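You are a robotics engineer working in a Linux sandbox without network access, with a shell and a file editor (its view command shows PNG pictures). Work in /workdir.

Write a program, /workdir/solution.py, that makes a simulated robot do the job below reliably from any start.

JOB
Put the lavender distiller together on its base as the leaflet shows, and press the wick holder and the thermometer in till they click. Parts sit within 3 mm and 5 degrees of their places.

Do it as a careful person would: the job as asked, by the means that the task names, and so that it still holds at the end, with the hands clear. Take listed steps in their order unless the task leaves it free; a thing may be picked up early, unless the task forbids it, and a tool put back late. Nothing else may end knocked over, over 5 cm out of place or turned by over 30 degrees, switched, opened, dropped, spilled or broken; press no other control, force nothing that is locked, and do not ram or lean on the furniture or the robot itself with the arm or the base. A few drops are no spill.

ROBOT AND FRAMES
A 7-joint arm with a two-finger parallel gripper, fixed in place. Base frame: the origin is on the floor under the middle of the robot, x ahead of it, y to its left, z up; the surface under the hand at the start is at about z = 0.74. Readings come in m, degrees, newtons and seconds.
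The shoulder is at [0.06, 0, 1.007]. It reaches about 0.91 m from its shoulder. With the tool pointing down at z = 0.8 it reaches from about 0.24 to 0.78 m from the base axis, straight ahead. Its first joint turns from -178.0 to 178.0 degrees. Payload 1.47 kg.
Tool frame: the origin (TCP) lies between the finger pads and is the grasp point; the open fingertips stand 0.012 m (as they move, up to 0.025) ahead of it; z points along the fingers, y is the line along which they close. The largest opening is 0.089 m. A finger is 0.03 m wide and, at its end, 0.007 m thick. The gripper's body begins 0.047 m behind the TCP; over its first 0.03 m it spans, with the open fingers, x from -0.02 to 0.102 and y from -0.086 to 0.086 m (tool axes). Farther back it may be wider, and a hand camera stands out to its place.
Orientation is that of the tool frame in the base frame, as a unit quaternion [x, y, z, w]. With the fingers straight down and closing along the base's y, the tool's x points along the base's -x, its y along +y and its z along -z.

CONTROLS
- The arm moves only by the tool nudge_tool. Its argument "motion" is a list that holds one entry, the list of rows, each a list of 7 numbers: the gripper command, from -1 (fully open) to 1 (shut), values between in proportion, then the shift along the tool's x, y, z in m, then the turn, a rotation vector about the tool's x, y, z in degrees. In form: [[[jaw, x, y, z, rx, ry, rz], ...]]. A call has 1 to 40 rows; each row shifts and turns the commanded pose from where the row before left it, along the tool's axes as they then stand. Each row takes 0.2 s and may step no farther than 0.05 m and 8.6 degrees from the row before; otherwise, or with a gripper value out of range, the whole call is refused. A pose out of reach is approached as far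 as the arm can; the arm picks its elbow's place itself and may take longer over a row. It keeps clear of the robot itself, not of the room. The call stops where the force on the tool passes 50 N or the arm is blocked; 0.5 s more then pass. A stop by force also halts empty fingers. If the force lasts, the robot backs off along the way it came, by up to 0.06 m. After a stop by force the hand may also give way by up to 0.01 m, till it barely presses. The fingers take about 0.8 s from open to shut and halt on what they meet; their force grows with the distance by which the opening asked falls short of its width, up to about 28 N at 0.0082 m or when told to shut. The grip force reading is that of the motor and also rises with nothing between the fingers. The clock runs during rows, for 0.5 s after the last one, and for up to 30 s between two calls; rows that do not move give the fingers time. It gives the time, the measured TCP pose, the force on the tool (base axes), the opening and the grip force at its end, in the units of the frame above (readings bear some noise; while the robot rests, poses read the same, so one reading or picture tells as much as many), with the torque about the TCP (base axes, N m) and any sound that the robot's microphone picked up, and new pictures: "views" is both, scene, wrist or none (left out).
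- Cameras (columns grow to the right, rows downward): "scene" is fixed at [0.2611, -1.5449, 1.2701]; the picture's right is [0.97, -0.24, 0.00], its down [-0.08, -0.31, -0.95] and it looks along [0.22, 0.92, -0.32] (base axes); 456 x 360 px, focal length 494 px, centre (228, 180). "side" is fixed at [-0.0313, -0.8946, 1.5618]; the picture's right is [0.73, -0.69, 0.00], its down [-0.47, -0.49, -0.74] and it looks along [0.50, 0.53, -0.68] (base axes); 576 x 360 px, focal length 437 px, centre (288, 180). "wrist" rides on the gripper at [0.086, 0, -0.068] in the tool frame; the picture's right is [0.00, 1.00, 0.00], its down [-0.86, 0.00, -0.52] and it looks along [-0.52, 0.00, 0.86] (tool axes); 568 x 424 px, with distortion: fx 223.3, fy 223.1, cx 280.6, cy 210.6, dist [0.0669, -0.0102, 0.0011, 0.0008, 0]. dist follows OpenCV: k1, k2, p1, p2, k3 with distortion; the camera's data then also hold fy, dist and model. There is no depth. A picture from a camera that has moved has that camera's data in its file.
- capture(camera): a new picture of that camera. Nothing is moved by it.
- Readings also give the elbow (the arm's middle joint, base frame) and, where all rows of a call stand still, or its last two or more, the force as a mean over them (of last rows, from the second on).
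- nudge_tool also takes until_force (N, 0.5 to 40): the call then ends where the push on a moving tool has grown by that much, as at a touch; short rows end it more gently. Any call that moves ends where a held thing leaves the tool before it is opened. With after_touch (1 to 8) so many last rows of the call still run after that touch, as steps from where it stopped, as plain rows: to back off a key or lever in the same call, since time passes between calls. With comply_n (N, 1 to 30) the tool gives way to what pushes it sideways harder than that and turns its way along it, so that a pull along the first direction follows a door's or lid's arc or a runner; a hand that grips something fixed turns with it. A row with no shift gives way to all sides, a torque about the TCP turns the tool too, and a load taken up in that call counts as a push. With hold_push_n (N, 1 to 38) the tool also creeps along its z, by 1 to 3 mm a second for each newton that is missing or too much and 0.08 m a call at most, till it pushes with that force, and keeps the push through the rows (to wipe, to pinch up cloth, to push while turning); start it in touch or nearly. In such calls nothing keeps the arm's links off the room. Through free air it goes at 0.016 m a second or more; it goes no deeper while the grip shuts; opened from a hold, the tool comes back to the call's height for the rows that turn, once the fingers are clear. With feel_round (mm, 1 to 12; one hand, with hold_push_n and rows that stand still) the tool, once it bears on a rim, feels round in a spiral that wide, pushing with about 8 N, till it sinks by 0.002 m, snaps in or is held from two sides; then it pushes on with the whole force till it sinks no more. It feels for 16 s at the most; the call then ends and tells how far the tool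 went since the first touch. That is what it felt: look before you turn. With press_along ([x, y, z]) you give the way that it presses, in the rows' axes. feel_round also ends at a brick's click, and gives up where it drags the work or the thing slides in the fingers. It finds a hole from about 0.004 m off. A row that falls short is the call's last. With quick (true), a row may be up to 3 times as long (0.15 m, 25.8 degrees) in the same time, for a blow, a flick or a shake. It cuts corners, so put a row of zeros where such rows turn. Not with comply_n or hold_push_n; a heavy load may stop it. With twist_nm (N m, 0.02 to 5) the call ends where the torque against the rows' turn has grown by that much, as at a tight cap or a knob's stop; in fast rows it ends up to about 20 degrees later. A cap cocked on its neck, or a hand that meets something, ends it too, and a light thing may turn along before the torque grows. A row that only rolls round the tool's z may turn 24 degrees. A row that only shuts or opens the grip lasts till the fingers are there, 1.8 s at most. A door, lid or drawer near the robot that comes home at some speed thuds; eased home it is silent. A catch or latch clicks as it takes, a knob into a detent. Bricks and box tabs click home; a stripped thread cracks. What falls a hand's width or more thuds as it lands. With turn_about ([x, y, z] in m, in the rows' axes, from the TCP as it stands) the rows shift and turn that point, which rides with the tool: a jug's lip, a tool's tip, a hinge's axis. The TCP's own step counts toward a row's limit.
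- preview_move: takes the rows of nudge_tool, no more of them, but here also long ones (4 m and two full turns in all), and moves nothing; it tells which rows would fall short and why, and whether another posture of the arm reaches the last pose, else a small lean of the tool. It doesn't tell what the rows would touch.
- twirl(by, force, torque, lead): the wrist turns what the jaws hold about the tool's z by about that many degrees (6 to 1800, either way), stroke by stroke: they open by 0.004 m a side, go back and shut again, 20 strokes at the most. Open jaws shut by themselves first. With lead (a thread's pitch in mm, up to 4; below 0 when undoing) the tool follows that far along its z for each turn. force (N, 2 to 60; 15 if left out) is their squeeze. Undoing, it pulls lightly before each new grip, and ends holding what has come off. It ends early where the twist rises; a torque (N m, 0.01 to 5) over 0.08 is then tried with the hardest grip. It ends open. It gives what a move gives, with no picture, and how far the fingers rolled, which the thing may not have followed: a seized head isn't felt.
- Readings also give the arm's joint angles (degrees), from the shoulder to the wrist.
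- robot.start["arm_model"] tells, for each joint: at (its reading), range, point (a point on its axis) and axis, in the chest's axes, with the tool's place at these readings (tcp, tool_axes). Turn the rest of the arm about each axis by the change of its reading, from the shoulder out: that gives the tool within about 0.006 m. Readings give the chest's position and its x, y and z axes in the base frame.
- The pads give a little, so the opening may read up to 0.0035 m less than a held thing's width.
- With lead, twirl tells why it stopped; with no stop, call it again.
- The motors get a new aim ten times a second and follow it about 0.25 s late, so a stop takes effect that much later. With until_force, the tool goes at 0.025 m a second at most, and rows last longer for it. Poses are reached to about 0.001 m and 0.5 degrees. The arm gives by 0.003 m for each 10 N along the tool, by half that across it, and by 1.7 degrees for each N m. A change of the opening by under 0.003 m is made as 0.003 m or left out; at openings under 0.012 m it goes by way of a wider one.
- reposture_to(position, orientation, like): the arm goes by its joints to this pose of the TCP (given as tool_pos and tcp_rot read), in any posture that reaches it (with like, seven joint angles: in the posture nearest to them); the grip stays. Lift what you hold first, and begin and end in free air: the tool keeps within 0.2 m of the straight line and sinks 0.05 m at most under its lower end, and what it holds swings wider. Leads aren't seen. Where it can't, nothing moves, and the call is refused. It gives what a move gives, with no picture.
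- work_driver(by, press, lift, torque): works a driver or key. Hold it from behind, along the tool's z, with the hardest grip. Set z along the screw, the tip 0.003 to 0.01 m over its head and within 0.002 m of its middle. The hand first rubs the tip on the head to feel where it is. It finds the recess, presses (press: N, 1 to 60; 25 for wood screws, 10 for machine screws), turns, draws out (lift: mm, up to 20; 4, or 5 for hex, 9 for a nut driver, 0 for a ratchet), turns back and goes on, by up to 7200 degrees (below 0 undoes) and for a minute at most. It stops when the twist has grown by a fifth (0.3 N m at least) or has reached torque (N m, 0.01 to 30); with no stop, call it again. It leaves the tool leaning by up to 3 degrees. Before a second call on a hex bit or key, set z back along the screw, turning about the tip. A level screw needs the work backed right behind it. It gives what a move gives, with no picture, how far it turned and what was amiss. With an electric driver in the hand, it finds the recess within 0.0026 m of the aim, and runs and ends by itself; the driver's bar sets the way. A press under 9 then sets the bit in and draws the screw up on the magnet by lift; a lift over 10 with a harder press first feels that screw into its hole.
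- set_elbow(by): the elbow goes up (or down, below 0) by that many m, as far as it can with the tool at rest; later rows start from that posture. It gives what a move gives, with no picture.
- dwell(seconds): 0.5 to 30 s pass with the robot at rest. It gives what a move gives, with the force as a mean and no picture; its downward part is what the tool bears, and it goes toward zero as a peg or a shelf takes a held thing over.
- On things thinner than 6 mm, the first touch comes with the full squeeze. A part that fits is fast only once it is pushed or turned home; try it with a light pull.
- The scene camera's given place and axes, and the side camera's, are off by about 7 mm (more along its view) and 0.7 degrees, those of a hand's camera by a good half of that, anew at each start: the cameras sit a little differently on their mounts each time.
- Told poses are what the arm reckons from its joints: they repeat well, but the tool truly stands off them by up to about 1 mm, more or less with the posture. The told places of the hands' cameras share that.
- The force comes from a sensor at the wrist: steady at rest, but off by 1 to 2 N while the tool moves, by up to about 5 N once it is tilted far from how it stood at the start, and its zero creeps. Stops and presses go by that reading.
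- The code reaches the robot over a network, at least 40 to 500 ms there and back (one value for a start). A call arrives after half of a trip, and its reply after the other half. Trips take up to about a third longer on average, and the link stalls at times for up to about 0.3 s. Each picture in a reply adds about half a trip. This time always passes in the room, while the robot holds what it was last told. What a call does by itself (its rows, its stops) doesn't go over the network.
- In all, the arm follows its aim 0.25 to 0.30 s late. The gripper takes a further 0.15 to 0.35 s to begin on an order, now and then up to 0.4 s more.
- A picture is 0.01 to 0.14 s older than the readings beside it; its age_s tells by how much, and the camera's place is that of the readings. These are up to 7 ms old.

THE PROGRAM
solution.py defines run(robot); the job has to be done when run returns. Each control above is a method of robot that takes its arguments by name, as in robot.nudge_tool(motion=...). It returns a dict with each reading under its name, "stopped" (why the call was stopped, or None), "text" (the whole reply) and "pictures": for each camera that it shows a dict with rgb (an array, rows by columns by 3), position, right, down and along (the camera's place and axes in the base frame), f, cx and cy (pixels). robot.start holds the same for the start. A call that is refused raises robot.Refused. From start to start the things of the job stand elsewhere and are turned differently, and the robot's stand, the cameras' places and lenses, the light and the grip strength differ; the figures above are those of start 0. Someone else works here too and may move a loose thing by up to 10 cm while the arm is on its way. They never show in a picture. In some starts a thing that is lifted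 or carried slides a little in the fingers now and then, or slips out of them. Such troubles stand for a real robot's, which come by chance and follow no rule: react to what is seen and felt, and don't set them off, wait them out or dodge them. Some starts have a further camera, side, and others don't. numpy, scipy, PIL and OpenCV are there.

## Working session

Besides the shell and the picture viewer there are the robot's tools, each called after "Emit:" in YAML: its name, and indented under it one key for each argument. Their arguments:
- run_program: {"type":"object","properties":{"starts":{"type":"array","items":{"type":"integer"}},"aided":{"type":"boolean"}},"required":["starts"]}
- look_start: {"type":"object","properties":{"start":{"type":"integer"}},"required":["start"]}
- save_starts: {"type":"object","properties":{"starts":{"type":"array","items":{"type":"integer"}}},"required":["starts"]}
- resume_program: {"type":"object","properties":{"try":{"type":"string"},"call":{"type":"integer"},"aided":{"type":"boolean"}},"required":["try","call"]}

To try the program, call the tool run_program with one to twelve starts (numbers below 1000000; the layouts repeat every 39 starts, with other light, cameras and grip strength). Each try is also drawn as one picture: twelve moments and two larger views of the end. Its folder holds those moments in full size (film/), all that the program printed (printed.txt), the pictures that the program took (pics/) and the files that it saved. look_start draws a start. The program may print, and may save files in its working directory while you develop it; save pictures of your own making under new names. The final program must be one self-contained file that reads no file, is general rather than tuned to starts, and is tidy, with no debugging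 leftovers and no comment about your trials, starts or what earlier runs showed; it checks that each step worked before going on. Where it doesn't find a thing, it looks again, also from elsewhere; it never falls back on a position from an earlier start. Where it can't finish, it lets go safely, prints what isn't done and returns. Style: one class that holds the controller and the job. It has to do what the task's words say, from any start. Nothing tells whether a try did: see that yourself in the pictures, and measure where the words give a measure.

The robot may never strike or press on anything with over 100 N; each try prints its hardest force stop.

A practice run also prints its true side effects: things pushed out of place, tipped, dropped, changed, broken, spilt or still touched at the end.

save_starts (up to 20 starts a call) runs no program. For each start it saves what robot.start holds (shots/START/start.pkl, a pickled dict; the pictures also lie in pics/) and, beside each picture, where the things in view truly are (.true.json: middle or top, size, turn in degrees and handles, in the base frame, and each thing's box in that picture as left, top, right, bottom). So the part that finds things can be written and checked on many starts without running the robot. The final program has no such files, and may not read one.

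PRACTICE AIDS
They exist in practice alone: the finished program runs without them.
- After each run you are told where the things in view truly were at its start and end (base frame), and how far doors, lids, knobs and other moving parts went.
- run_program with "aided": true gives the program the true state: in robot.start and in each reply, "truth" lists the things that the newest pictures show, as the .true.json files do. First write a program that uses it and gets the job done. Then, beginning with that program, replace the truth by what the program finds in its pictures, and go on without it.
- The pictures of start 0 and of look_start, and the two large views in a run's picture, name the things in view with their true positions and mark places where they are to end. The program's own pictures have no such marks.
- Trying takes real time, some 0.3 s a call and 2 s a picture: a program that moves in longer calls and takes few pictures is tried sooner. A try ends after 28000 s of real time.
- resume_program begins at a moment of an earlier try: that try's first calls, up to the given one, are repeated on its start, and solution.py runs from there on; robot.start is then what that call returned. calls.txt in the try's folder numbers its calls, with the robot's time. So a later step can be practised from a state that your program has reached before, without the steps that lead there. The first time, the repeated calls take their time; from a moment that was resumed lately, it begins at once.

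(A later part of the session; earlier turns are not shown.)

```bash
cd /workdir/dev; ls; wc -l p*.py; cat p3_arm.py
```

```text
ba.pkl
ba.py
ba2.py
build.sh
cam.py
dbg.py
e1.py
e2.py
e3.py
e4.py
ed.py
final_v1.py
geo.py
he6.npy
kin.py
lay.py
m1.py
m2.py
m3.py
m4.py
measured_dims.txt
mv.py
n.sh
old10
p1_geo.py
p2_job.py
p3_arm.py
p4_see.py
p5_find.py
p6_do.py
t_27.py
t_acc.py
t_acc2.py
t_b.py
t_berth.py
t_bq.py
t_cal.py
t_col.py
t_col2.py
t_col3.py
t_crop.py
t_dbg.py
t_drop.py
t_end.py
t_find.py
t_fing.py
t_fing2.py
t_full.py
t_gate.py
t_id.py
t_leaf.py
t_lint.py
t_load.py
t_log.py
t_m.py
t_m2.py
t_m3.py
t_m4.py
t_map.py
t_mem.py
t_ov2.py
t_ov3.py
t_over.py
t_plan.py
t_pole.py
t_q.py
t_re.py
t_ref.py
t_ref2.py
t_replay.py
t_roof.py
t_seat.py
t_sets.py
t_sharp.py
t_stuck.py
t_survey.py
t_sw.py
t_sweep.py
t_tr.py
t_truth.py
t_w.py
t_w1.py
t_x.py
t_x2.py
t_x3.py
t_x4.py
v1.py
   442 p1_geo.py
   241 p2_job.py
   316 p3_arm.py
   207 p4_see.py
   276 p5_find.py
   372 p6_do.py
  1854 total


class Distiller:
    """Controls the robot and puts the distiller together."""

    def __init__(self, robot):
        self.robot, self.state = robot, dict(robot.start)
        model, chest = self.state['arm_model'], pose(self.state['chest position'], np.array(self.state['chest axes']).T)
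        self.zero, self.limits = np.array(model['at']), np.array(model['range'])
        self.pivots, self.axes = apply(chest, np.array(model['point'])), unit(model['axis'] @ chest[:3, :3].T)
        self.flange = chest @ pose(model['tcp'], np.array(model['tool_axes']).T)
        self.lens, self.eye, self.crispness = make_lens(self.state['pictures']['wrist']), np.eye(4), []
        self.mount = inv(self.tool) @ camera_pose(self.state['pictures']['wrist'])
        self.aim, self.opening, self.heard = self.tool, OPEN, ''
        self.at, self.missed, self.examined, self.done, self.shaken = {}, {}, set(), {}, False
        self.load = self.grasp = self.held = self.taken = self.origin = None
        self.failed, self.barred, self.doubted = [], [], {name: [] for name in SHAPES}
        self.ground, self.table_tint = table_top(self.state['pictures'].values()), np.array([-0.2, -0.13, 5.1])
        self.maps = height_maps(np.zeros((1, 3)), TABLE + 0.26)

    # ------------------------------------------------------------ the arm's model

    @property
    def slack(self):
        """Plans keep a reserve to all limits. It may be spent once a part is held, never quite as was planned."""
        return int(self.load is not None)

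    def forward(self, postures):
        """Tool poses, joint points and joint axes for rows of joint angles."""
        T, points, axes = np.tile(np.eye(4), (len(postures), 1, 1)), [], []
        for pivot, axis, angles in zip(self.pivots, self.axes, np.radians(postures - self.zero).T):
            points.append(T[:, :3, :3] @ pivot + T[:, :3, 3])
            axes.append(T[:, :3, :3] @ axis)
            R = Rotation.from_rotvec(np.outer(angles, axis)).as_matrix()
            T[:, :3, 3], T[:, :3, :3] = points[-1] - T[:, :3, :3] @ R @ pivot, T[:, :3, :3] @ R
        return T @ self.flange, np.stack(points, 1), np.stack(axes, 1)

    def inverse(self, tools, seeds=None):
        """Postures for tool poses, elbow up or near the seeds, and which of them the arm can take with ease."""
        if seeds is None:
            bearing = heading(tools[:, :3, 3] - 0.2 * tools[:, :3, 2] - self.pivots[0])
            q = np.tile([0.0, 10, 0, 90, 0, 80, 0], (len(tools), 1))
            q[:, 0], q[:, 6] = bearing, (bearing - heading(tools[:, :3, 1]) + 90) % 360 - 180
        else:
            q = np.array(seeds, float)
        free, busy = [0, 1, 3, 4, 5, 6], np.arange(len(tools))
        for _ in range(24):
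            T, points, axes = self.forward(q[busy])
            twist = Rotation.from_matrix(tools[busy, :3, :3] @ np.swapaxes(T[:, :3, :3], 1, 2)).as_rotvec()
            error = np.hstack([tools[busy, :3, 3] - T[:, :3, 3], 0.3 * twist])
            J = np.dstack([np.cross(axes, T[:, None, :3, 3] - points), 0.3 * axes])[:, free]
            normal = J @ np.swapaxes(J, 1, 2) + 1e-4 * np.eye(6)
            change = np.degrees(np.linalg.solve(normal, J @ error[..., None]))[..., 0]
            q[np.ix_(busy, free)] += change / np.maximum(np.abs(change).max(1, keepdims=True) / 25, 1)
            busy = busy[norm(error, axis=1) > 5e-4]
            if not len(busy):
                break
        if seeds is None:
            q = (q + 180) % 360 - 180
        good = np.minimum(q - self.limits[:, 0], self.limits[:, 1] - q).min(1) > 10 - 5 * self.slack
        good &= (q[:, 3] > 46 - 11 * self.slack) & (q[:, 0] < heading(MAST - self.pivots[0, :2]) - 31 + self.slack)
        good[busy] = False
        return q, good

    def arm_clear(self, postures):
        """Which postures keep forearm and wrist off the things, and the hand off the robot's column and mast."""
        tools, points, axes = self.forward(postures)
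        balls = points[:, 4, None] - np.linspace(0, 0.34, 8)[:, None] * axes[:, 4, None]
        hand = np.swapaxes(tools[:, :3, :3] @ corners(body_boxes(OPEN)).reshape(-1, 3).T + tools[:, :3, 3:], 1, 2)
        clear = (balls[..., 2] - 0.07 + 0.008 * self.slack > self.maps.arm[cells(balls)]).all(1)
        shadow = np.concatenate([hand, balls[:, :1]], 1)[..., :2]
        for post, gap in ((self.pivots[0, :2], 0.13), (MAST, 0.09)):
            clear &= norm(shadow - post, axis=2).min(1) > gap - 0.008 * self.slack
        for barred in self.barred:
            clear &= np.abs(postures - barred)[:, :6].max(1) > 12
        return clear

    # ------------------------------------------------------------ moving

    @property
    def tool(self):
        return pose(self.state['tool_pos'], Rotation.from_quat(self.state['tcp_rot']).as_matrix())

    @property
    def posture(self):
        return np.array(self.state['joint angles'])

    def call(self, control, **arguments):
        """Runs a control and tells whether it ran to its end."""
        try:
            reply = getattr(self.robot, control)(**arguments)
        except self.robot.Refused as refusal:
            reply = {'stopped': f'{control} was refused: {refusal}'}
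        self.state.update(reply)
        self.heard += str(reply.get('heard', ''))
        if reply['stopped']:
            self.aim = self.tool
        if self.load and self.state['gripper_width'] < max(self.grasp.width - 0.008, 0.001):
            name, self.load = self.load, None
            self.lose(name, self.tool[:3, 3])
            self.shaken = any(norm((self.tool - self.at[other])[:2, 3]) < 0.19 for other in self.done)
            raise Trouble(f'the {name} slipped out of the fingers')
        return not reply['stopped']

    def glide(self, *legs, **options):
        """Moves the tool in straight legs, each a pose and a length of step. Tells whether nothing stopped it."""
        start, rows, jaw = self.aim, [], 1 - 2 * self.opening / OPEN
        for target, stride in legs:
            way, start, self.aim = inv(self.aim) @ target, self.aim, target
            spin = Rotation.from_matrix(way[:3, :3]).as_rotvec(degrees=True)
            n = min(int(max(norm(way[:3, 3]) / stride, norm(spin) / 5)) + 1, 40 // len(legs))
            shifts = Rotation.from_rotvec(np.outer(np.arange(n) / -n, spin), degrees=True).apply(way[:3, 3])
            rows += [[float(x) for x in (jaw, *shift / n, *spin / n)] for shift in shifts]
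        if self.call('nudge_tool', motion=[rows], **options):
            return True
        line = unit((target - start)[:3, 3])
        on_line = shifted(target, line * ((self.tool - target)[:3, 3] @ line))
        if norm((on_line - self.tool)[:3]) < 0.02 and norm((on_line - self.tool)[:3, 3]) < 0.0015:
            self.aim = on_line
        return False

    def set_fingers(self, opening):
        self.opening = min(opening, OPEN)
        self.glide((self.aim, 1))

    def carried(self):
        """Points on the hand and on what it holds, in the tool's frame."""
        hand = hand_points(*[round(self.grasp.width if self.load else self.opening, 3)] * 2)
        return np.vstack([hand, apply(self.held, cloud(self.load, 0.008))]) if self.load else hand

    def update_maps(self, without=None):
        """Maps the things. The next part, while it is not known for sure, may also be stuck over its place."""
        things = [apply(T, cloud(name)) for name, T in self.at.items() if name != without]
        for name in self.left()[:1]:
            if self.done and 'base' in self.at and name not in (*self.examined, without, self.load):
                things.append(apply(raised(self.goal(name), 0.03), cloud(name)))
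        self.maps = height_maps(np.vstack([np.zeros((1, 3))] + things))

    def rise(self):
        """Goes straight up, as far as the arm can, until hand and load are above everything near them."""
        lift = depth_in(self.maps.loose, self.aim[None], self.carried()).max() + 0.012
        if lift > 0.008:
            self.glide((raised(self.aim, min(lift, 0.02)), 0.005), (raised(self.aim, lift), 0.02))

    def above(self, posture, lift):
        """A posture that holds the tool higher, drawn in toward the robot as far as that takes."""
        tool = self.forward(posture[None])[0][0]
        inward = polar(-1, heading(tool[:3, 3] - self.pivots[0]))
        shifts = np.outer([0, 0.03, 0.06, 0.1, 0.15, 0.22], inward) + UP * lift
        q, good = self.inverse(shifted([tool] * len(shifts), shifts), [posture] * len(shifts))
        return q[good.argmax()] if good.any() else posture

    def route(self, end):
        """Postures that lead to the posture end without coming near anything, or None."""
        start, points = self.posture, self.carried()
        for first, last in sorted(product((0, 0.05, 0.11, 0.18, 0.26), repeat=2), key=sum):
            corners_ = [start, self.above(start, first), self.above(end, last), end]
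            path = np.vstack([spaced(a, b, 2.0) for a, b in zip(corners_, corners_[1:])])
            depth = depth_in(self.maps.loose, self.forward(path)[0], points).max(1)
            if (depth <= max(depth[0], depth[-1], -0.005) + 0.003).all() and self.arm_clear(path)[3:].all():
                pieces = [np.linspace(a, b, 1 + int(np.ceil((np.abs(b - a) / STRIDES).max() - 0.02)))[1:]
                          for a, b in zip(corners_, corners_[1:])]
                return np.vstack(pieces)[:-1]
        return None

    def travel(self, target, posture):
        """Takes the tool through free air to a pose."""
        self.rise()
        way = self.route(posture)
        if way is None:
            raise Trouble('there is no free way for the arm')
        for T, q in [*zip(self.forward(way)[0] if len(way) else [], way), (target, posture)]:
            if not self.call('reposture_to', position=T[:3, 3].tolist(), like=q.tolist(),
                             orientation=Rotation.from_matrix(T[:3, :3]).as_quat().tolist()):
                if np.abs(q - self.posture)[:6].max() > 12:
                    self.barred.append(q)
                raise Trouble(f'the arm was stopped: {self.state["stopped"]}')
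            self.aim = T

    # ------------------------------------------------------------ planning

    def stance(self, name, tools, width, play, load, margin=0.0003):
        """For tool poses at which a part is taken or left: cost (infinite if unfit), and pose and posture above."""
        hand = hand_points(width, width + play)
        cost = lean_cost(name, tools, width + play, self.slack)
        perches, postures = tools.copy(), np.zeros((len(tools), 7))
        wrists = tools[:, :3, 3] - 0.247 * tools[:, :3, 2]
        k = np.flatnonzero((cost < np.inf) & (norm(wrists - self.pivots[0], axis=1) < 0.712 + 0.01 * self.slack))
        for points in (hand[::23], hand):
            k = k[depth_in(self.maps.tight, tools[k], points).max(1) < -margin]
        fit = np.zeros(len(tools), bool)
        if len(k):
            lift = depth_in(self.maps.loose, tools[k], np.vstack([hand, load])).max(1)
            perches[k] = raised(tools[k], np.maximum(lift + 0.012, 0.03))
            low, fit[k] = self.inverse(tools[k])
            postures[k], good = self.inverse(perches[k], low)
            fit[k] &= good & self.arm_clear(low) & self.arm_clear(postures[k])
            fit[k] &= np.abs(postures[k] - low).max(1) < 50 + 15 * self.slack
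            crowded = (depth_in(self.maps.near, tools[k], hand) > -0.004).sum(1)
            strain = (low[:, 6] / 200) ** 2 + (low[:, 4] / 130) ** 2 + np.exp((46 - postures[k, 3]) / 6)
            cost[k] += np.sqrt(crowded) / 15 + strain
            for failed in self.failed:
                cost[k] += 1.5 * (norm((tools[k] - failed)[:, :3] * [1, 1, 1, 20], axis=(1, 2)) < 0.9)
        return np.where(fit, cost, np.inf), perches, postures

    def match(self, name, sources, targets, taking=TAKING):
        """The easiest way to take a part from one of the poses sources to one of the poses targets, or None."""
        period, best, least = 24 // SYMMETRY.get(name, 24), None, np.inf
        usable = [g for g in grasps(name) if len(sources) and len(targets) and (g.firm or targets[0, 2, 2] < 0.9)]
        bounds = [g.cost + sum(lean_cost(name, ends[0] @ g.tools, g.width + LEAVING).min()
                               for ends in (sources, targets)) for g in usable]
        for bound, grasp in sorted(zip(bounds, usable), key=lambda pair: pair[0]):
            if bound >= least - (0.5 if best else 0):
                break
            own, ends = apply(inv(grasp.tools[0]), cloud(name, 0.008)), {}
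            sides = [('take', sources, taking), ('leave', targets, LEAVING)]
            for side, poses, play in sorted(sides, key=lambda side: len(side[1])):
                tools = (poses[:, None] @ grasp.tools).reshape(-1, 4, 4)
                ends[side] = tools, *self.stance(name, tools, grasp.width, play, own)
                if ends[side][1].min() == np.inf:
                    break
            else:
                tools, costs, perches, postures = ends['take']
                onward = ends['leave'][1].reshape(-1, period).min(0)
                total = grasp.cost + (costs.reshape(-1, period) + onward).ravel()
                k = total.argmin()
                if total[k] < least:
                    least = total[k]
                    best = SimpleNamespace(grasp=grasp, source=sources[k // 24], hold=grasp.tools[k % 24],
                                           perch=perches[k], posture=postures[k], opening=grasp.width + taking,
                                           sources=sources[total.reshape(-1, 24).min(1) < least + 4], targets=targets)
        return best

    def spots(self, name, rest, turns, shun=None):
        """Poses for a part in the given rest on free patches of the table, well away from the point shun."""
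        points = np.array([polar(r, a, TABLE) for r in np.arange(0.3, 0.64, 0.02) for a in range(-120, 121, 3)])
        points += self.pivots[0] * [1, 1, 0]
        usable = (clearance(~self.ground)[cells(points, 5)] > 8) & (shun is None or norm(points - shun, axis=1) > 0.22)
        room, chosen = clearance(self.maps.tight > TABLE + 0.002)[cells(points)] * CELL * usable, []
        radius = norm(apply(rest, cloud(name))[:, :2], axis=1).max()
        needed = np.clip(room.max() - 0.02, radius + 0.005, radius + 0.035)
        for k in np.argsort(-room):
            if room[k] > needed and len(chosen) < 24 and all(norm(points[k] - p) > 0.055 for p in chosen):
                chosen.append(points[k])
        poses = [pose(p) @ turn('z', 360 * k / turns) @ rest for p in chosen for k in range(turns)]
        return np.reshape(poses, (-1, 4, 4))

    def sturdy(self, name, move):
        """Those of a move's sources from which it also works if the part lies turned a little."""
        own, costs = apply(inv(move.hold), cloud(name, 0.008)), 0
        for swing in np.radians((-7, 7)):
            tools = np.vstack([swung(T, T[:3, 3], 0, UP * swing) @ move.grasp.tools for T in move.sources])
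            costs = costs + self.stance(name, tools, move.grasp.width, TAKING, own)[0].reshape(-1, 24).min(1)
        return move.sources[costs <= costs.min() + 3]

    def stages(self, name, tilt):
        """Sets of poses that bring a part with some tilt nearer to its place, the best first."""
        yield self.goal(name)[None]
        brink = [grounded(name, turn('y', TOPPLING[name]))] if name in TOPPLING else []
        for rest in sorted(rests(name) + brink, key=lambda T: -T[2, 2]):
            upright = rest[2, 2] > 0.99
            if angle(rest[:3, 2], UP) < tilt - 30 and (name not in TOP_HEAVY if upright else tilt > 100):
                yield self.spots(name, rest, 1 if upright else 12)
        if name == 'swan neck' and tilt > 30 and 'cradle' in self.at:
            yield raised(self.at['cradle'], IN_HOLDER[name])[None]

    def plan(self, name, shun=None):
        """The next move for a part: toward its place, else to a free patch from which it can go on, else None.

        With shun, the part is only to be moved away from that point.
        """
        self.update_maps(without=name)
        here, move = self.at[name][None], None
        tilt = angle(here[0, :3, 2], UP)
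        stages, rest = list(self.stages(name, tilt)), grounded(name, here[0])
        for targets, play in product(stages if shun is None else (), (TAKING, SNUG)):
            move = move or self.match(name, here, targets, play)
        for targets in stages if tilt > 30 or name not in TOP_HEAVY else ():
            later = None if move else self.match(name, self.spots(name, rest, 12, shun), targets)
            for sources, play in product((self.sturdy(name, later), later.sources) if later else (), (TAKING, SNUG)):
                move = move or self.match(name, here, sources, play)
        if move:
            move.final = move.targets is stages[0]
        return move

    def way_out(self, name, hand):
        """The least level shift that takes a part and the hand's points out from under any overhang, or None."""
        own = apply(self.at[name], cloud(name))
        others = cKDTree(np.vstack([apply(T, cloud(other)) for other, T in self.at.items() if other != name]))
        tops, moving = height_maps(others.data).tight, np.vstack([own, hand]) + UP * 0.004

        def covered(heights, shift):
            return np.count_nonzero(heights[cells(own + shift)] > own[:, 2] + 0.026)

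        if covered(cv2.erode(tops, np.ones((5, 5))), 0) < 5:
            return np.zeros(3)
        least = others.query(moving)[0].min(initial=0.004) - 0.001
        for length, bearing in product((0.016, 0.024, 0.036, 0.055, 0.08), range(0, 360, 15)):
            way = np.linspace(0, polar(length, bearing), int(length / 0.003) + 1)
            out = not any(covered(tops, shift) for shift in way[-3:])
            if out and others.query(moving + way[:, None])[0].min() > least:
                return way[-1]
        return None

    def goal(self, name):
        """Where a part belongs, given how the parts that take it stand.

        It follows them only in part, within the play of the joint, so that errors do not add up along the stack.
        """
        T, guides = self.at['base'] @ STEPS[name].place, STEPS[name].guides
        pairs = np.array([(apply(self.at[on], at), apply(T, own)) for on, at, own in guides if on in self.at])
        if len(pairs) == 2:
            theirs, ours = heading(pairs[1] - pairs[0])
            T = swung(T, T[:3, 3], 0, UP * np.radians(theirs - ours))
        offset = (pairs[:, 0] - pairs[:, 1]).mean(0) * [1, 1, 0] if len(pairs) else np.zeros(3)
        return shifted(T, offset - unit(offset) * min(norm(offset) / 2, 0.0009))
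```

```bash
cd /workdir/dev; cat p6_do.py
```

```text
    # ------------------------------------------------------------ taking and leaving parts

    def headroom(self, name, tool):
        """How far a tool pose has to be raised for the fingers to be clear over a part."""
        return apply(self.at[name], cloud(name))[:, 2].max() + 0.008 - apply(tool, self.carried())[:, 2].min()

    def sight(self, name, move, views):
        """Checks a part that is to be taken in the last of some views. Gives the tool's pose in the part's frame."""
        self.watch(views[-1])
        if name in TINY and len(views) > 1:
            self.identify(name, views)
        if not self.refine(name, views[-1:], 1 if len(views) > 1 else 3):
            self.lose(name, self.at[name][:3, 3])
            raise Trouble(f'the {name} is not where it was')
        planned = move.source @ move.hold
        hold = min(move.grasp.tools, key=lambda T: norm((self.at[name] @ T - planned)[:3, :3]))
        error = (self.at[name] @ hold - planned)[:3]
        if norm(error[:, 3]) > 0.006 or norm(error[:, :3]) > 0.3:
            raise Trouble(f'the {name} stands otherwise than it seemed')
        return hold

    def give_up(self, name, move, reason, entry=None):
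        """Backs out of a grip that failed, and keeps it from being tried again soon."""
        self.failed.append(move.source @ move.hold)
        self.examined.discard(name)
        if entry is not None:
            self.glide((raised(entry, max((self.aim - entry)[2, 3], 0)), 0.006))
        raise Trouble(reason)

    def pick(self, name, move):
        """Takes a part and lifts it clear."""
        self.update_maps()
        self.rise()
        self.set_fingers(move.opening)
        self.travel(move.perch, move.posture)
        views = [view for view in [self.look()] if self.size_in(name, self.at[name], view) > 1.2]
        hold = self.sight(name, move, views) if views else move.hold
        entry = gate(name, self.at[name], self.at[name] @ hold, self.opening)
        over = self.headroom(name, entry)
        level = raised(entry, max((self.aim - entry)[2, 3], over))
        if not self.glide((level, 0.02), (raised(entry, over), 0.02), until_force=6):
            self.give_up(name, move, f'the hand met something on its way to the {name}')
        hold = self.sight(name, move, views + [self.look()])
        target = self.at[name] @ hold
        entry = gate(name, self.at[name], target, self.opening)
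        above = raised(entry, self.headroom(name, entry))
        out = self.way_out(name, apply(target, hand_points(move.grasp.width, move.grasp.width)))
        if out is None:
            self.give_up(name, move, f'the {name} is caught under something')
        self.glide((above, 0.02), (raised(entry, 0.003), 0.003), (target, 0.002), until_force=3.5)
        if norm((self.tool - target)[:3, 3]) > 0.003:
            self.give_up(name, move, f'the fingers came down on the {name}', entry)
        self.set_fingers(0)
        self.note('width', name, self.state['gripper_width'], move.grasp.width)
        if not -0.0045 < self.state['gripper_width'] - move.grasp.width < 0.002:
            self.set_fingers(move.opening)
            self.give_up(name, move, f'the fingers missed the {name}', entry)
        self.origin = self.at.pop(name)
        self.done.pop(name, None)
        error = inv(self.tool) @ self.origin @ hold
        self.load, self.grasp = name, move.grasp
        self.held = self.taken = pose(error[:3, 3] * [1, 0, 1]) @ turn('y', np.degrees(error[0, 2])) @ inv(hold)
        self.update_maps()
        if out.any():
            self.glide((raised(self.aim, 0.004), 0.002), (shifted(self.aim, out + UP * 0.004), 0.004), until_force=6)
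        self.rise()
        if self.check_load(self.look()) > max(0.003, self.grasp.depth - 0.005):
            raise Trouble(f'the {name} is about to slide out of the fingers')

    def berth(self, targets):
        """The easiest of the poses targets, or of their like, for the load, and the pose and posture above it."""
        name = self.load
        goals = (targets[:, None] @ SPINS[::24 // SYMMETRY.get(name, 24)]).reshape(-1, 4, 4)
        for margin in (0.0003, -0.003, -0.008) if len(goals) else ():
            costs, perches, postures = self.stance(name, goals @ inv(self.held), self.grasp.width, LEAVING,
                                                   apply(self.held, cloud(name, 0.008)), margin)
            k = (costs + np.abs(postures - self.posture).max(1) / 400).argmin()
            if costs[k] < np.inf:
                return goals[k], perches[k], postures[k]
        self.failed.append(self.origin @ inv(self.taken))
        raise Trouble(f'the {name} cannot be set down as it is held')

    def lower(self, target, entry):
        """Lowers the tool to a pose, softly for the last stretch entry. Gives the height at which it was stopped."""
        height = self.aim[2, 3] - target[2, 3]
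        legs = (raised(target, height), 0.01), (raised(target, min(height, entry + 0.004)), 0.02)
        return self.sink(target) if self.glide(*legs, until_force=5) else self.tool[2, 3] - target[2, 3]

    def sink(self, target):
        """Goes down to a pose, or past it, until something bears the load. Gives the height over the pose."""
        for depth in (0.004, 0.014):
            legs = (raised(target, self.aim[2, 3] - target[2, 3]), 0.002), (raised(target, -depth), 0.0015)
            if not self.glide(*legs, until_force=3.5):
                self.note('sink', self.load, (self.tool - target)[:3, 3], self.state['ft_force'], self.state['moment'])
                return self.tool[2, 3] - target[2, 3]
        raise Trouble('nothing is there to bear the part')

    def insert(self, name, goal):
        """Lowers the load into its place, feeling round for the opening where it catches."""
        target, step = goal @ inv(self.held), STEPS[name]
        rim, self.heard = step.rims[0], ''
        height = self.lower(target, step.rims[-1])
        for k, offset in enumerate(FEELING):
            if step.click and height < rim + 0.001:
                self.press((10,))
                height = self.tool[2, 3] - target[2, 3]
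            seated = min(rim - 0.0018, 0.008) if k > 6 else min(rim / 2, 0.0035)
            if height < (rim - 0.003 if step.click else seated):
                return
            self.glide((raised(self.aim, height - (self.aim - target)[2, 3] + 0.002), 0.005))
            if k % 7 == 0:
                self.check_load(self.look())
                target = goal @ inv(self.held)
                if norm((target - self.aim)[:3, :3]) > 0.17:
                    raise Trouble(f'the {name} turned in the fingers')
            height = self.sink(shifted(target, offset))
        raise Trouble(f'the {name} does not go in')

    def press(self, forces):
        """Pushes down, harder and harder, until a click is heard, and tells whether it was.

        The rows lean the way in which the joints give under the push, so that the tool stays over its spot.
        """
        start, posture = self.aim, self.posture
        (tool,), (points,), (axes,) = self.forward(posture[None])
        levers = np.cross(axes, tool[:3, 3] - points)[:, 2]
        for force in forces:
            if not self.clicked:
                half = 0.005 + 0.0002 * force
                way = self.forward((posture - np.degrees(levers * half / (levers @ levers)))[None])[0][0] @ inv(tool)
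                self.glide((raised(way @ start, -half), 0.0012), until_force=force)
                start = raised(start, (self.tool - start)[2, 3])
                self.note('press', self.load, force, (self.tool - start)[:3, 3], self.heard, self.tool[2, 3], self.state['ft_force'])
                self.glide((start, 0.004))
        return self.clicked

    @property
    def clicked(self):
        return 'snap' in self.heard or 'click' in self.heard

    def press_home(self, name):
        """Presses a part that sits in its opening with the fingertips."""
        click = STEPS[name].click
        slope, face = self.aim[2, 0], apply(self.at[name], UP * click.face)
        edge = np.array([-0.014 * np.sign(slope) * (abs(slope) > 0.05), 0, tip(click.gap)])
        target = shifted(self.aim, face - apply(self.aim, edge))
        over = raised(target, apply(self.at[name], cloud(name))[:, 2].max() - face[2] + 0.008)
        self.opening = click.gap
        self.glide((raised(self.aim, max((over - self.aim)[2, 3], 0)), 0.006))
        self.glide((over, 0.006), until_force=5)
        if abs(self.sink(target) - 0.003) < 0.0065:
            self.press((26, 35))

    def release(self, goal, play=LEAVING):
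        """Opens the fingers and draws them off the part, upward. Gives a view of what they left."""
        name, self.load = self.load, None
        self.at[name] = shifted(goal, (self.tool @ self.held - goal)[:3, 3] * [1, 1, 0])
        self.set_fingers(self.grasp.width + (TAKING if name == 'swan neck' else play))
        away = gate(name, self.at[name], self.aim, self.opening)
        self.glide((away, 0.006), (raised(away, max(self.headroom(name, away), 0)), 0.006))
        self.update_maps()
        return self.look()

    def step_back(self):
        """Takes the hand up and gives a view from there."""
        self.rise()
        return self.look()

    def approach(self, targets):
        """Carries the load over the easiest of the poses targets. Gives that pose and a view from there."""
        goal, perch, posture = self.berth(targets)
        self.travel(perch, posture)
        view = self.look()
        self.check_load(view)
        return goal, view

    def set_down(self, targets):
        """Leaves the load at one of the poses targets, off its place."""
        name = self.load
        goal, _ = self.approach(targets)
        self.lower(goal @ inv(self.held), 0.012 if name in IN_HOLDER else 0.004)
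        views = [self.release(goal, TAKING if name in TOPPLING else LEAVING), self.step_back()]
        if not (self.grasp.firm and (self.identify(name, views) if name in SMALL else self.refine(name, views, 2))):
            self.lose(name, goal[:3, 3])
        if name not in TINY:
            self.examined.discard(name)

    def put_back(self):
        """Leaves the load where it came from, or else on any free patch, in the way in which it hangs."""
        try:
            self.set_down(self.origin[None])
        except Trouble as trouble:
            if not self.load:
                raise
            print(trouble)
            self.set_down(self.spots(self.load, grounded(self.load, self.tool @ self.held), 12))

    def install(self, name):
        """Leaves the load at its place in the distiller."""
        planned, step = self.goal(name), STEPS[name]
        goal, view = self.approach(planned[None])
        if angle(self.held[1, :3], self.taken[1, :3]) > 10:
            raise Trouble(f'the {name} hangs askew in the fingers')
        in_view = len(self.visible_outline('base', self.at['base'], view)[0]) > 40
        if in_view and not (self.refine('base', [view], 0.6, 0.5) or self.refine('base', [view], 3)):
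            self.lose('base', self.at['base'][:3, 3])
            raise Trouble('the base is not where it was')
        for on in {guide[0] for guide in step.guides} - {'base'}:
            self.refine(on, [view], 0.6)
        goal = self.goal(name) @ inv(planned) @ goal
        self.insert(name, goal)
        if step.click:
            self.press(step.click.pushes)
        views = [self.release(goal)]
        for _ in range(3 if step.click else 0):
            if not self.clicked:
                self.press_home(name)
        views.append(self.step_back())
        self.note('placed', name, goal, *self.fit(name, self.at[name], views, (2, 2, 3, 3, 3, 1), None, (5, 4, 3, 2, 2)))
        if not self.refine(name, views, 1.5, 0.6 if name == 'swan neck' else 0.45):
            views += self.circle(apply(goal, middle(name)), 0.24)
            self.at[name] = self.seating(name, self.at[name], views)[0]
            if not self.refine(name, views, 1.5):
                self.lose(name, goal[:3, 3])
        if name not in self.at or not self.in_place(name):
            raise Trouble(f'the {name} did not stay in its place')
        if step.click and not self.clicked:
            raise Lost(f'the {name} does not click')
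        self.done[name] = inv(self.at['base']) @ self.at[name]

    def in_place(self, name):
        """Whether a part stands where it belongs, as far as the pictures can tell."""
        T, goal = self.at[name], self.goal(name)
        off = apply(T - goal, middle(name))
        period = 360 / SYMMETRY.get(name, 360)
        turned = abs((heading(T[:3, 0]) - heading(goal[:3, 0]) + period / 2) % period - period / 2)
        return norm(off[:2]) < 0.0035 and abs(off[2]) < 0.003 and angle(T[:3, 2], goal[:3, 2]) < 3.2 and turned < 5

    def examine(self, name):
        """Looks at a part from three sides, to learn how it rests."""
        self.update_maps()
        if not self.identify(name, self.circle(apply(self.at[name], middle(name)), 0.2)):
            self.doubt(name, 'is not where it seemed to be')
        self.examined.add(name)

    def inspect(self):
        """Looks the distiller over. A part that is not in its place is sought on the table, to be mounted anew."""
        self.shaken = False
        self.update_maps()
        views, around = self.circle(apply(self.at['base'], UP * 0.08), 0.33), []
        for name in list(self.done):
            T = self.at[name]
            showing = sum(len(self.visible_outline(name, T, view)[0]) for view in views) > 60
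            self.note('inspect', name, self.evidence(name, T, views)[1], self.settle(name, T, views, 1.5), showing)
            if showing and self.settle(name, T, views, 1.5)[1] < 0.33:
                around = around or self.sweep(0.4, 0)
                del self.at[name]
                self.search([name], around, self.ground, 0.35)
                if name in self.at and not self.in_place(name):
                    print(f'the {name} was knocked off')
                    del self.done[name]
                    self.examined.discard(name)
                else:
                    self.at[name] = T

    # ------------------------------------------------------------ the job

    def on_base(self):
        """The loose parts that lie on the base or reach over it."""
        board, back = SHAPES['base'][0].points[1, :2] - 0.004, inv(self.at['base'])
        return [name for name in STEPS if name in self.at and name not in self.done
                and (np.abs(apply(back @ self.at[name], cloud(name))[:, :2]) < board).all(1).any()]

    def in_the_way(self, name):
        """The nearest of the parts that keep the hand from a part: a loose one, or else one that bears no other."""
        loose = [other for other in STEPS if other in self.at and other not in (name, *self.done, *IN_HOLDER)]
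        bearing = {guide[0] for other in self.done for guide in STEPS[other].guides}
        topmost = [other for other in self.done if other not in bearing and not STEPS[other].click]
        known = self.at
        try:
            for others in (loose, topmost):
                others.sort(key=lambda other: norm((known[other] - known[name])[:2, 3]) - extent(other))
                for count in range(1, min(len(others), 3) + 1):
                    self.at = {other: T for other, T in known.items() if other not in others[:count]}
                    if self.plan(name):
                        return others[count - 1]
        finally:
            self.at = known
        return None

    def next_move(self, name):
        """The part to move next on the way to mounting the named one, and how."""
        for other in self.on_base():
            move = other != name and self.plan(other, shun=self.at['base'][:3, 3])
            if move:
                return other, move
        part, move = name, self.plan(name)
        if not move:
            part = self.in_the_way(name)
            move = part and self.plan(part, shun=self.at[name][:3, 3])
        if not move:
            self.doubt(name, 'cannot be taken as it seems to lie')
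        return part, move

    def advance(self, name):
        """Does the next thing that brings a part toward its place."""
        if self.load:
            self.put_back()
        if self.missed or name not in self.at:
            self.find(name)
        if self.shaken:
            self.inspect()
            return
        if self.in_place(name) and (self.clicked or not STEPS[name].click):
            self.done[name] = inv(self.at['base']) @ self.at[name]
            return
        if name not in self.examined:
            self.examine(name)
        part, move = self.next_move(name)
        self.note('plan', part, move)
        self.pick(part, move)
        if move.final:
            self.install(part)
        else:
            self.set_down(move.targets)

    def assemble(self):
        """Works on the first part that is not mounted, until none is left."""
        tries = dict.fromkeys(STEPS, 0)
        self.survey()
        while self.left():
            name = self.left()[0]
            tries[name] += 1
            if tries[name] > 16:
                raise Lost(f'the {name} could not be mounted')
            try:
                self.advance(name)
                if not self.left():
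                    self.inspect()
            except Trouble as trouble:
                print(trouble)

    def left(self):
        return [name for name in STEPS if name not in self.done]

    def retire(self):
        """Puts down what is still held and takes the hand clear of everything."""
        try:
            if self.load:
                self.put_back()
        except Trouble as trouble:
            print(trouble)
        if self.load:
            goal = self.tool @ self.held
            self.glide((raised(self.aim, TABLE - goal[2, 3] - 0.02), 0.02), until_force=4)
            self.release(self.tool @ self.held)
        self.rise()
        self.glide((raised(self.aim, 0.03), 0.02))

    def run(self):
        """Does the job. Whatever ends it, the hand is left empty and clear."""
        for stage in (self.assemble, self.retire):
            try:
                stage()
            except Exception as reason:
                print(reason)
        print('Not done: ' + ', '.join(self.left()) if self.left() else 'The distiller is assembled.')


def run(robot):
    Distiller(robot).run()
```

```bash
cd /workdir/dev; cat p4_see.py; cat build.sh; cat ed.py
```

```text
    # ------------------------------------------------------------ seeing

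    def look(self):
        """Takes a picture with the hand's camera, at rest, and places it by the tool's own reading.

        The edges of a soft camera are brought to a common strength.
        """
        self.glide((self.aim, 1), views='wrist')
        picture, width = self.state['pictures']['wrist'], self.state['gripper_width']
        fingers = apply(inv(self.mount @ self.eye), corners(finger_boxes(width, width)))
        usable, tint = ~cover(self.lens, fingers, 3) & (self.lens.rays[..., 1] < 0.74), tints(picture['rgb'])
        usable[:3] = usable[:, :3] = usable[:, -3:] = False
        if np.count_nonzero(greenish(tint)) > 5000:
            self.table_tint = np.median(tint[greenish(tint)], axis=0)
        belief = beliefs(np.float32(tint - self.table_tint))
        image = cv2.GaussianBlur(np.sqrt(picture['rgb'].astype(np.float32) + 4), (0, 0), 0.6)
        self.crispness.append(np.percentile(norm(np.dstack([image[1:, 1:] - image[:-1, 1:],
                                                            image[1:, 1:] - image[1:, :-1]]), axis=2), 99))
        image *= np.clip(4.6 / np.median(self.crispness[:10]), 1, 1.7)
        return SimpleNamespace(picture=picture, told=self.tool @ self.mount, tool=self.tool, usable=usable, image=image,
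                               belief=np.float16(belief), ground=belief[:, :2].max(1), telling=usable.flatten(),
                               load={self.load: self.tool @ self.held} if self.load else {})

    def in_front(self, name, view, rays):
        """How far along the rays of a view the first known thing other than the named one is met."""
        origin, first = (view.told @ self.eye)[:3, 3], np.full(len(rays), np.inf)
        for other, T in {**self.at, **view.load}.items():
            if other != name:
                near = norm(np.cross(unit(rays), apply(T, middle(other)) - origin), axis=1) < extent(other)
                if near.any():
                    first[near] = np.minimum(first[near], cast(SHAPES[other], T, origin, rays[near])[0])
        return first

    def visible_outline(self, name, T, view):
        """Points and tangents, in a thing's frame, of the edges that a view should show of it."""
        camera, pieces = view.told @ self.eye, []
        distance = norm(apply(T, middle(name)) - camera[:3, 3])
        for solid in SHAPES[name]:
            if distance < solid.sharp:
                eye = apply(inv(T @ solid.frame), camera[:3, 3])
                points, tangents, normals = outline(solid, eye, 2.5 * distance / self.lens.f[0])
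                R = solid.frame[:3, :3]
                pieces.append((apply(solid.frame, points), tangents @ R.T, normals @ R.T))
        points, tangents, normals = [np.vstack(column) for column in zip(*pieces)]
        rays = apply(T, points + 0.0004 * normals) - camera[:3, 3]
        seen = np.flatnonzero(view.usable[pixel_index(self.lens, project(self.lens, rays @ camera[:3, :3]))])
        first = np.minimum(cast(SHAPES[name], T, camera[:3, 3], rays[seen])[0], self.in_front(name, view, rays[seen]))
        return points[seen[first > 0.999]], tangents[seen[first > 0.999]]

    def fit(self, name, start, views, spread, frame=None, reaches=(6, 4, 3, 2, 2), calibrate=False):
        """Fits a thing's outline to the edges in some views. Gives its pose and the share of the outline found.

        spread tells how far it may be off, in mm and degrees, along and about the axes of frame.
        """
        frame = pose(apply(start, middle(name))) if frame is None else frame
        pivot, axes = frame[:3, 3], frame[:3, :3]
        spread = np.r_[spread, np.repeat([4, 0.6] if calibrate else [1e-4, 1e-4], 3)]
        spread = np.r_[spread * np.tile(np.repeat([MM, np.pi / 180], 3), 2), [0.0003] * 3 * len(views)]
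        x, T = np.zeros(len(spread)), start
        if calibrate:
            x[6:12] = *self.eye[:3, 3], *Rotation.from_matrix(self.eye[:3, :3]).as_rotvec()
        for round_, reach in enumerate(reaches):
            if round_ % 2 == 0:
                outlines = [self.visible_outline(name, T, view) for view in views]
            normal, pull, found = np.diag(spread ** -2), -x / spread ** 2, []
            for k, (view, (points, tangents)) in enumerate(zip(views, outlines)):
                if len(points) < 5:
                    continue
                camera = shifted(view.told @ self.eye, x[12 + 3 * k:15 + 3 * k])
                world, R = apply(T, points), camera[:3, :3]
                local = apply(inv(camera), world)
                pixels = project(self.lens, local)
                slopes = (project(self.lens, local[:, None] + 1e-5 * np.eye(3)) - pixels[:, None]) / 1e-5
                across = unit(np.einsum('ni,nij->nj', tangents @ T[:3, :3].T @ R, slopes))[:, ::-1] * [1, -1]
                offset, weight = find_edges(view.image, pixels, across, reach)
                slope = np.einsum('nij,nj->ni', slopes, across)
                J = np.zeros((len(points), len(x)))
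                J[:, :12] = np.hstack([slope @ R.T @ axes, np.cross(world - pivot, slope @ R.T) @ axes,
                                       -slope, -np.cross(local, slope)])
                J[:, 12 + 3 * k:15 + 3 * k] = -slope @ R.T
                found.append(weight * np.exp(-offset ** 2 / 1.5))
                weight = weight / (1 + (offset / (0.3 * reach)) ** 2)
                normal, pull = normal + J.T @ (J * weight[:, None]), pull + J.T @ (weight * offset)
            x += np.linalg.solve(normal, pull)
            T = swung(start, pivot, axes @ x[:3], axes @ x[3:6])
            if calibrate:
                self.eye = pose(x[6:9], Rotation.from_rotvec(x[9:12]).as_matrix())
        return T, np.concatenate(found).mean() if found else 0.0

    def vantage(self, point, distance, bearing, lean):
        """A tool pose and posture for looking at a point, or None. At bearing 0 the camera is on the far side."""
        tool = turn('z', heading(point - self.pivots[0]) + bearing) @ turn('y', -lean) @ turn('z', 180) @ DOWN
        camera = tool @ self.mount
        tool[:3, 3] = point - distance * unit(camera[:3, 2] - 0.15 * camera[:3, 1]) - camera[:3, 3]
        tool = raised(tool, max(depth_in(self.maps.loose, tool[None], self.carried()).max() + 0.012, 0))
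        postures, good = self.inverse(tool[None])
        return (tool, postures[0]) if good[0] and self.arm_clear(postures)[0] else None

    def views_of(self, point, choices, count):
        """Up to count views of a point, from those of the choices of distance, bearing and lean that work out."""
        views = []
        for choice in choices:
            place = self.vantage(point, *choice) if len(views) < count else None
            if place:
                with suppress(Trouble):
                    self.travel(*place)
                    views.append(self.look())
        return views

    def calibrate(self, survey):
        """Finds how the camera truly sits on the hand, from views of the base from several sides."""
        self.update_maps()
        point, views = apply(self.at['base'], middle('base')), []
        for bearings in ((-110, -80, -50), (0, -20, 20), (110, 80, 50), (155, -155, 130, -130)):
            views += self.views_of(point, product((0.24, 0.3), bearings, (10, -10, 25, -25, 40, -40)), 1)
        views += self.views_of(point, product((0.22, 0.28), (0, 30, -30), (45, 35)), 1)
        self.align(survey + views)
        for name in list(self.at):
            self.refine(name, survey + views, 2)

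    def align(self, views):
        """Fits the base and the camera's place on the hand together, over and over until they stay put."""
        for _ in range(6):
            before = self.eye
            self.at['base'], quality = self.fit('base', self.at['base'], views, (6, 6, 1, 0.05, 0.05, 3),
                                                reaches=(7, 6, 5, 4, 3, 2, 2), calibrate=True)
            self.note('align', 'base', '%.3f' % quality, self.eye[:3, 3] * 1e3)
            if norm((self.eye - before)[:3, 3]) < 0.0002:
                break

    def settle(self, name, T, views, loose):
        """Fits a thing that rests about at T, off by about loose mm, to the views that show it largest."""
        frame, swing = pose(apply(T, middle(name))), np.degrees(loose * MM / extent(name))
        spin = {'worm': 8, 'stand': 2}.get(name, 0.003) * loose
        if abs(T[2, 2]) < 0.9:
            frame, spread = frame @ turn('z', heading(T[:3, 2])), (loose, loose, 0.5, spin, 2, swing)
        else:
            spread = (loose, loose, 0.4, 0.3, 0.3, swing if name in SYMMETRY else spin)
        sizes = np.array([self.size_in(name, T, view) for view in views])
        views = [views[k] for k in np.argsort(-sizes)[:5] if sizes[k] > 0]
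        reaches = (7, 5, 3, 2, 2) if loose > 1.5 else (3, 2, 2)
        starts = T @ SPINS[::4] if name == 'worm' and loose > 1.5 else [T]
        return max((self.fit(name, start, views, spread, frame, reaches) for start in starts), key=lambda f: f[1])

    def loosened(self, name, T, quality, views):
        """A better fit than a poor one, if the thing turns out to lean on something."""
        if quality < 0.65 and name not in TINY:
            free, better = self.fit(name, T, views, (4, 4, 4, 8, 8, 8), None, (8, 7, 6, 5, 4, 3, 2, 2))
            self.note('swung', name, T, free, quality, better)
            if better > quality + 0.12:
                return free, better
        return T, quality

    def size_in(self, name, T, view):
        """The share of a thing that lies in a view's picture, over its distance."""
        local = apply(inv(view.told @ self.eye) @ T, samples(name)[0])
        return view.usable[pixel_index(self.lens, project(self.lens, local))].mean() / norm(local.mean(0))

    def refine(self, name, views, loose, least=0.31):
        """Corrects where a thing stands, and tells whether its outline and its colours show it to be there."""
        T, quality = self.settle(name, self.at[name], views, loose)
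        each = self.evidence(name, T, views)[1]
        self.note('refine', name, self.at[name], T, quality, each)
        present = quality > least and each > -0.8 or name in SMALL and each > 2
        if present:
            self.at[name] = T
        return present

    def check_load(self, view):
        """Measures how the load sits between the fingers, where it may have slid down or swung. Gives the slide."""
        name, start, closing = self.load, view.tool @ self.held, view.tool[:3, 1]
        level, pads = unit(np.cross(closing, UP)), apply(view.tool, UP * (tip(self.grasp.width) - self.grasp.depth / 2))
        frame = pose(pads, np.column_stack([level, closing, np.cross(level, closing)]))

        def slide(T):
            return apply(T @ inv(start), pads) - pads

        def likeliest(drops, swings, axis, spread, reaches):
            starts = [swung(start, pads, -frame[:3, 2] * drop * MM, axis * np.radians(swing))
                      for drop, swing in product(drops, swings if axis.any() else [0])]
            fits = [self.fit(name, moved, [view], spread, frame, reaches) for moved in starts]
            return max(((T, share - 12 * max(norm(slide(T)) - 0.002, 0)) for T, share in fits), key=lambda f: f[1])

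        if name in BY_WALL:
            spread, axis = (1.5, 0.7, 1.5, 1, 1, 4), frame[:3, 2]
        elif name == 'swan neck':
            spread, axis = (1.2, 0.4, 2, 2, 3, 1.5), closing
        else:
            hangs = start[2, 2] > 0.97 and name != 'worm'
            spread, axis = (0.4, 0.2, 1.5, 0.3, 0.6 if hangs else 3, 0.4), closing * (not hangs)
        T, quality = self.fit(name, start, [view], np.minimum(spread, (0.4, 0.2, 0.6, 0.3, 0.4, 1)), frame, (3, 2, 2))
        slid, better = likeliest((-1, 2) if quality > 0.6 else range(-1, 15, 3), (0, -4, 4), axis, spread,
                                 (6, 4, 3, 2, 2) if spread[0] > 1 else (4, 3, 2, 2))
        self.note('load', name, self.held, inv(view.tool) @ T, quality, inv(view.tool) @ slid, better, self.grasp)
        if better > max(quality + (0.03 if spread[0] > 1 else 0.1), 0.38):
            T, quality = slid, better
        for axis in (closing, level) if name in BY_WALL else () if name in SMALL else [closing]:
            if quality < 0.52:
                slid, better = likeliest((0, 4, 8), np.arange(-45, 46, 2.5), axis,
                                         np.maximum(spread, (1, 0, 1.5, 2 * (axis is level), 2, 0)), (5, 3, 2, 2))
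                self.note('swung', name, T, slid, quality, better)
                colours = [self.evidence(name, fitted, [view])[0] for fitted in (T, slid)]
                if better > max(quality + 0.1, 0.38) and colours[1] > 0.85 * colours[0]:
                    T, quality = slid, better
        self.held, view.load = inv(view.tool) @ T, {name: T}
        return slide(T) @ view.tool[:3, 2]
#!/bin/bash
# build.sh [dbg [DROP-dict [SALT]] | final]
cd /workdir/dev
case $1 in
 dbg) D=${2:-'{}'}; cat p1_geo.py p2_job.py p3_arm.py p4_see.py p5_find.py p6_do.py t_truth.py dbg.py | sed "s/^DROP = {}; SALT = 0/DROP = $D; SALT = ${3:-0}/" > ../solution.py;;
 *) cat p1_geo.py p2_job.py p3_arm.py p4_see.py p5_find.py p6_do.py | grep -v '^ *self\.note(' > ../solution.py;;
esac
python3 -m py_compile ../solution.py && wc -l ../solution.py
def sub(f,a,b,n=1):
    s=open(f).read(); assert s.count(a)>=1,(f,a); open(f,'w').write(s.replace(a,b) if n==0 else s.replace(a,b,n))
def method(f,name,new):
    s=open(f).read(); i=s.index('    def %s('%name); j=s.find('\n    def ',i+5); k=s.find('\n    # ----',i); m=s.find('\n    @',i); e=s.find('\n\ndef ',i)
    j=min([x for x in (j,k,m,e) if x>0] or [len(s)])
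    open(f,'w').write(s[:i]+new.strip('\n')+'\n'+s[j:] if new.strip() else s[:i]+s[j+1:])
```

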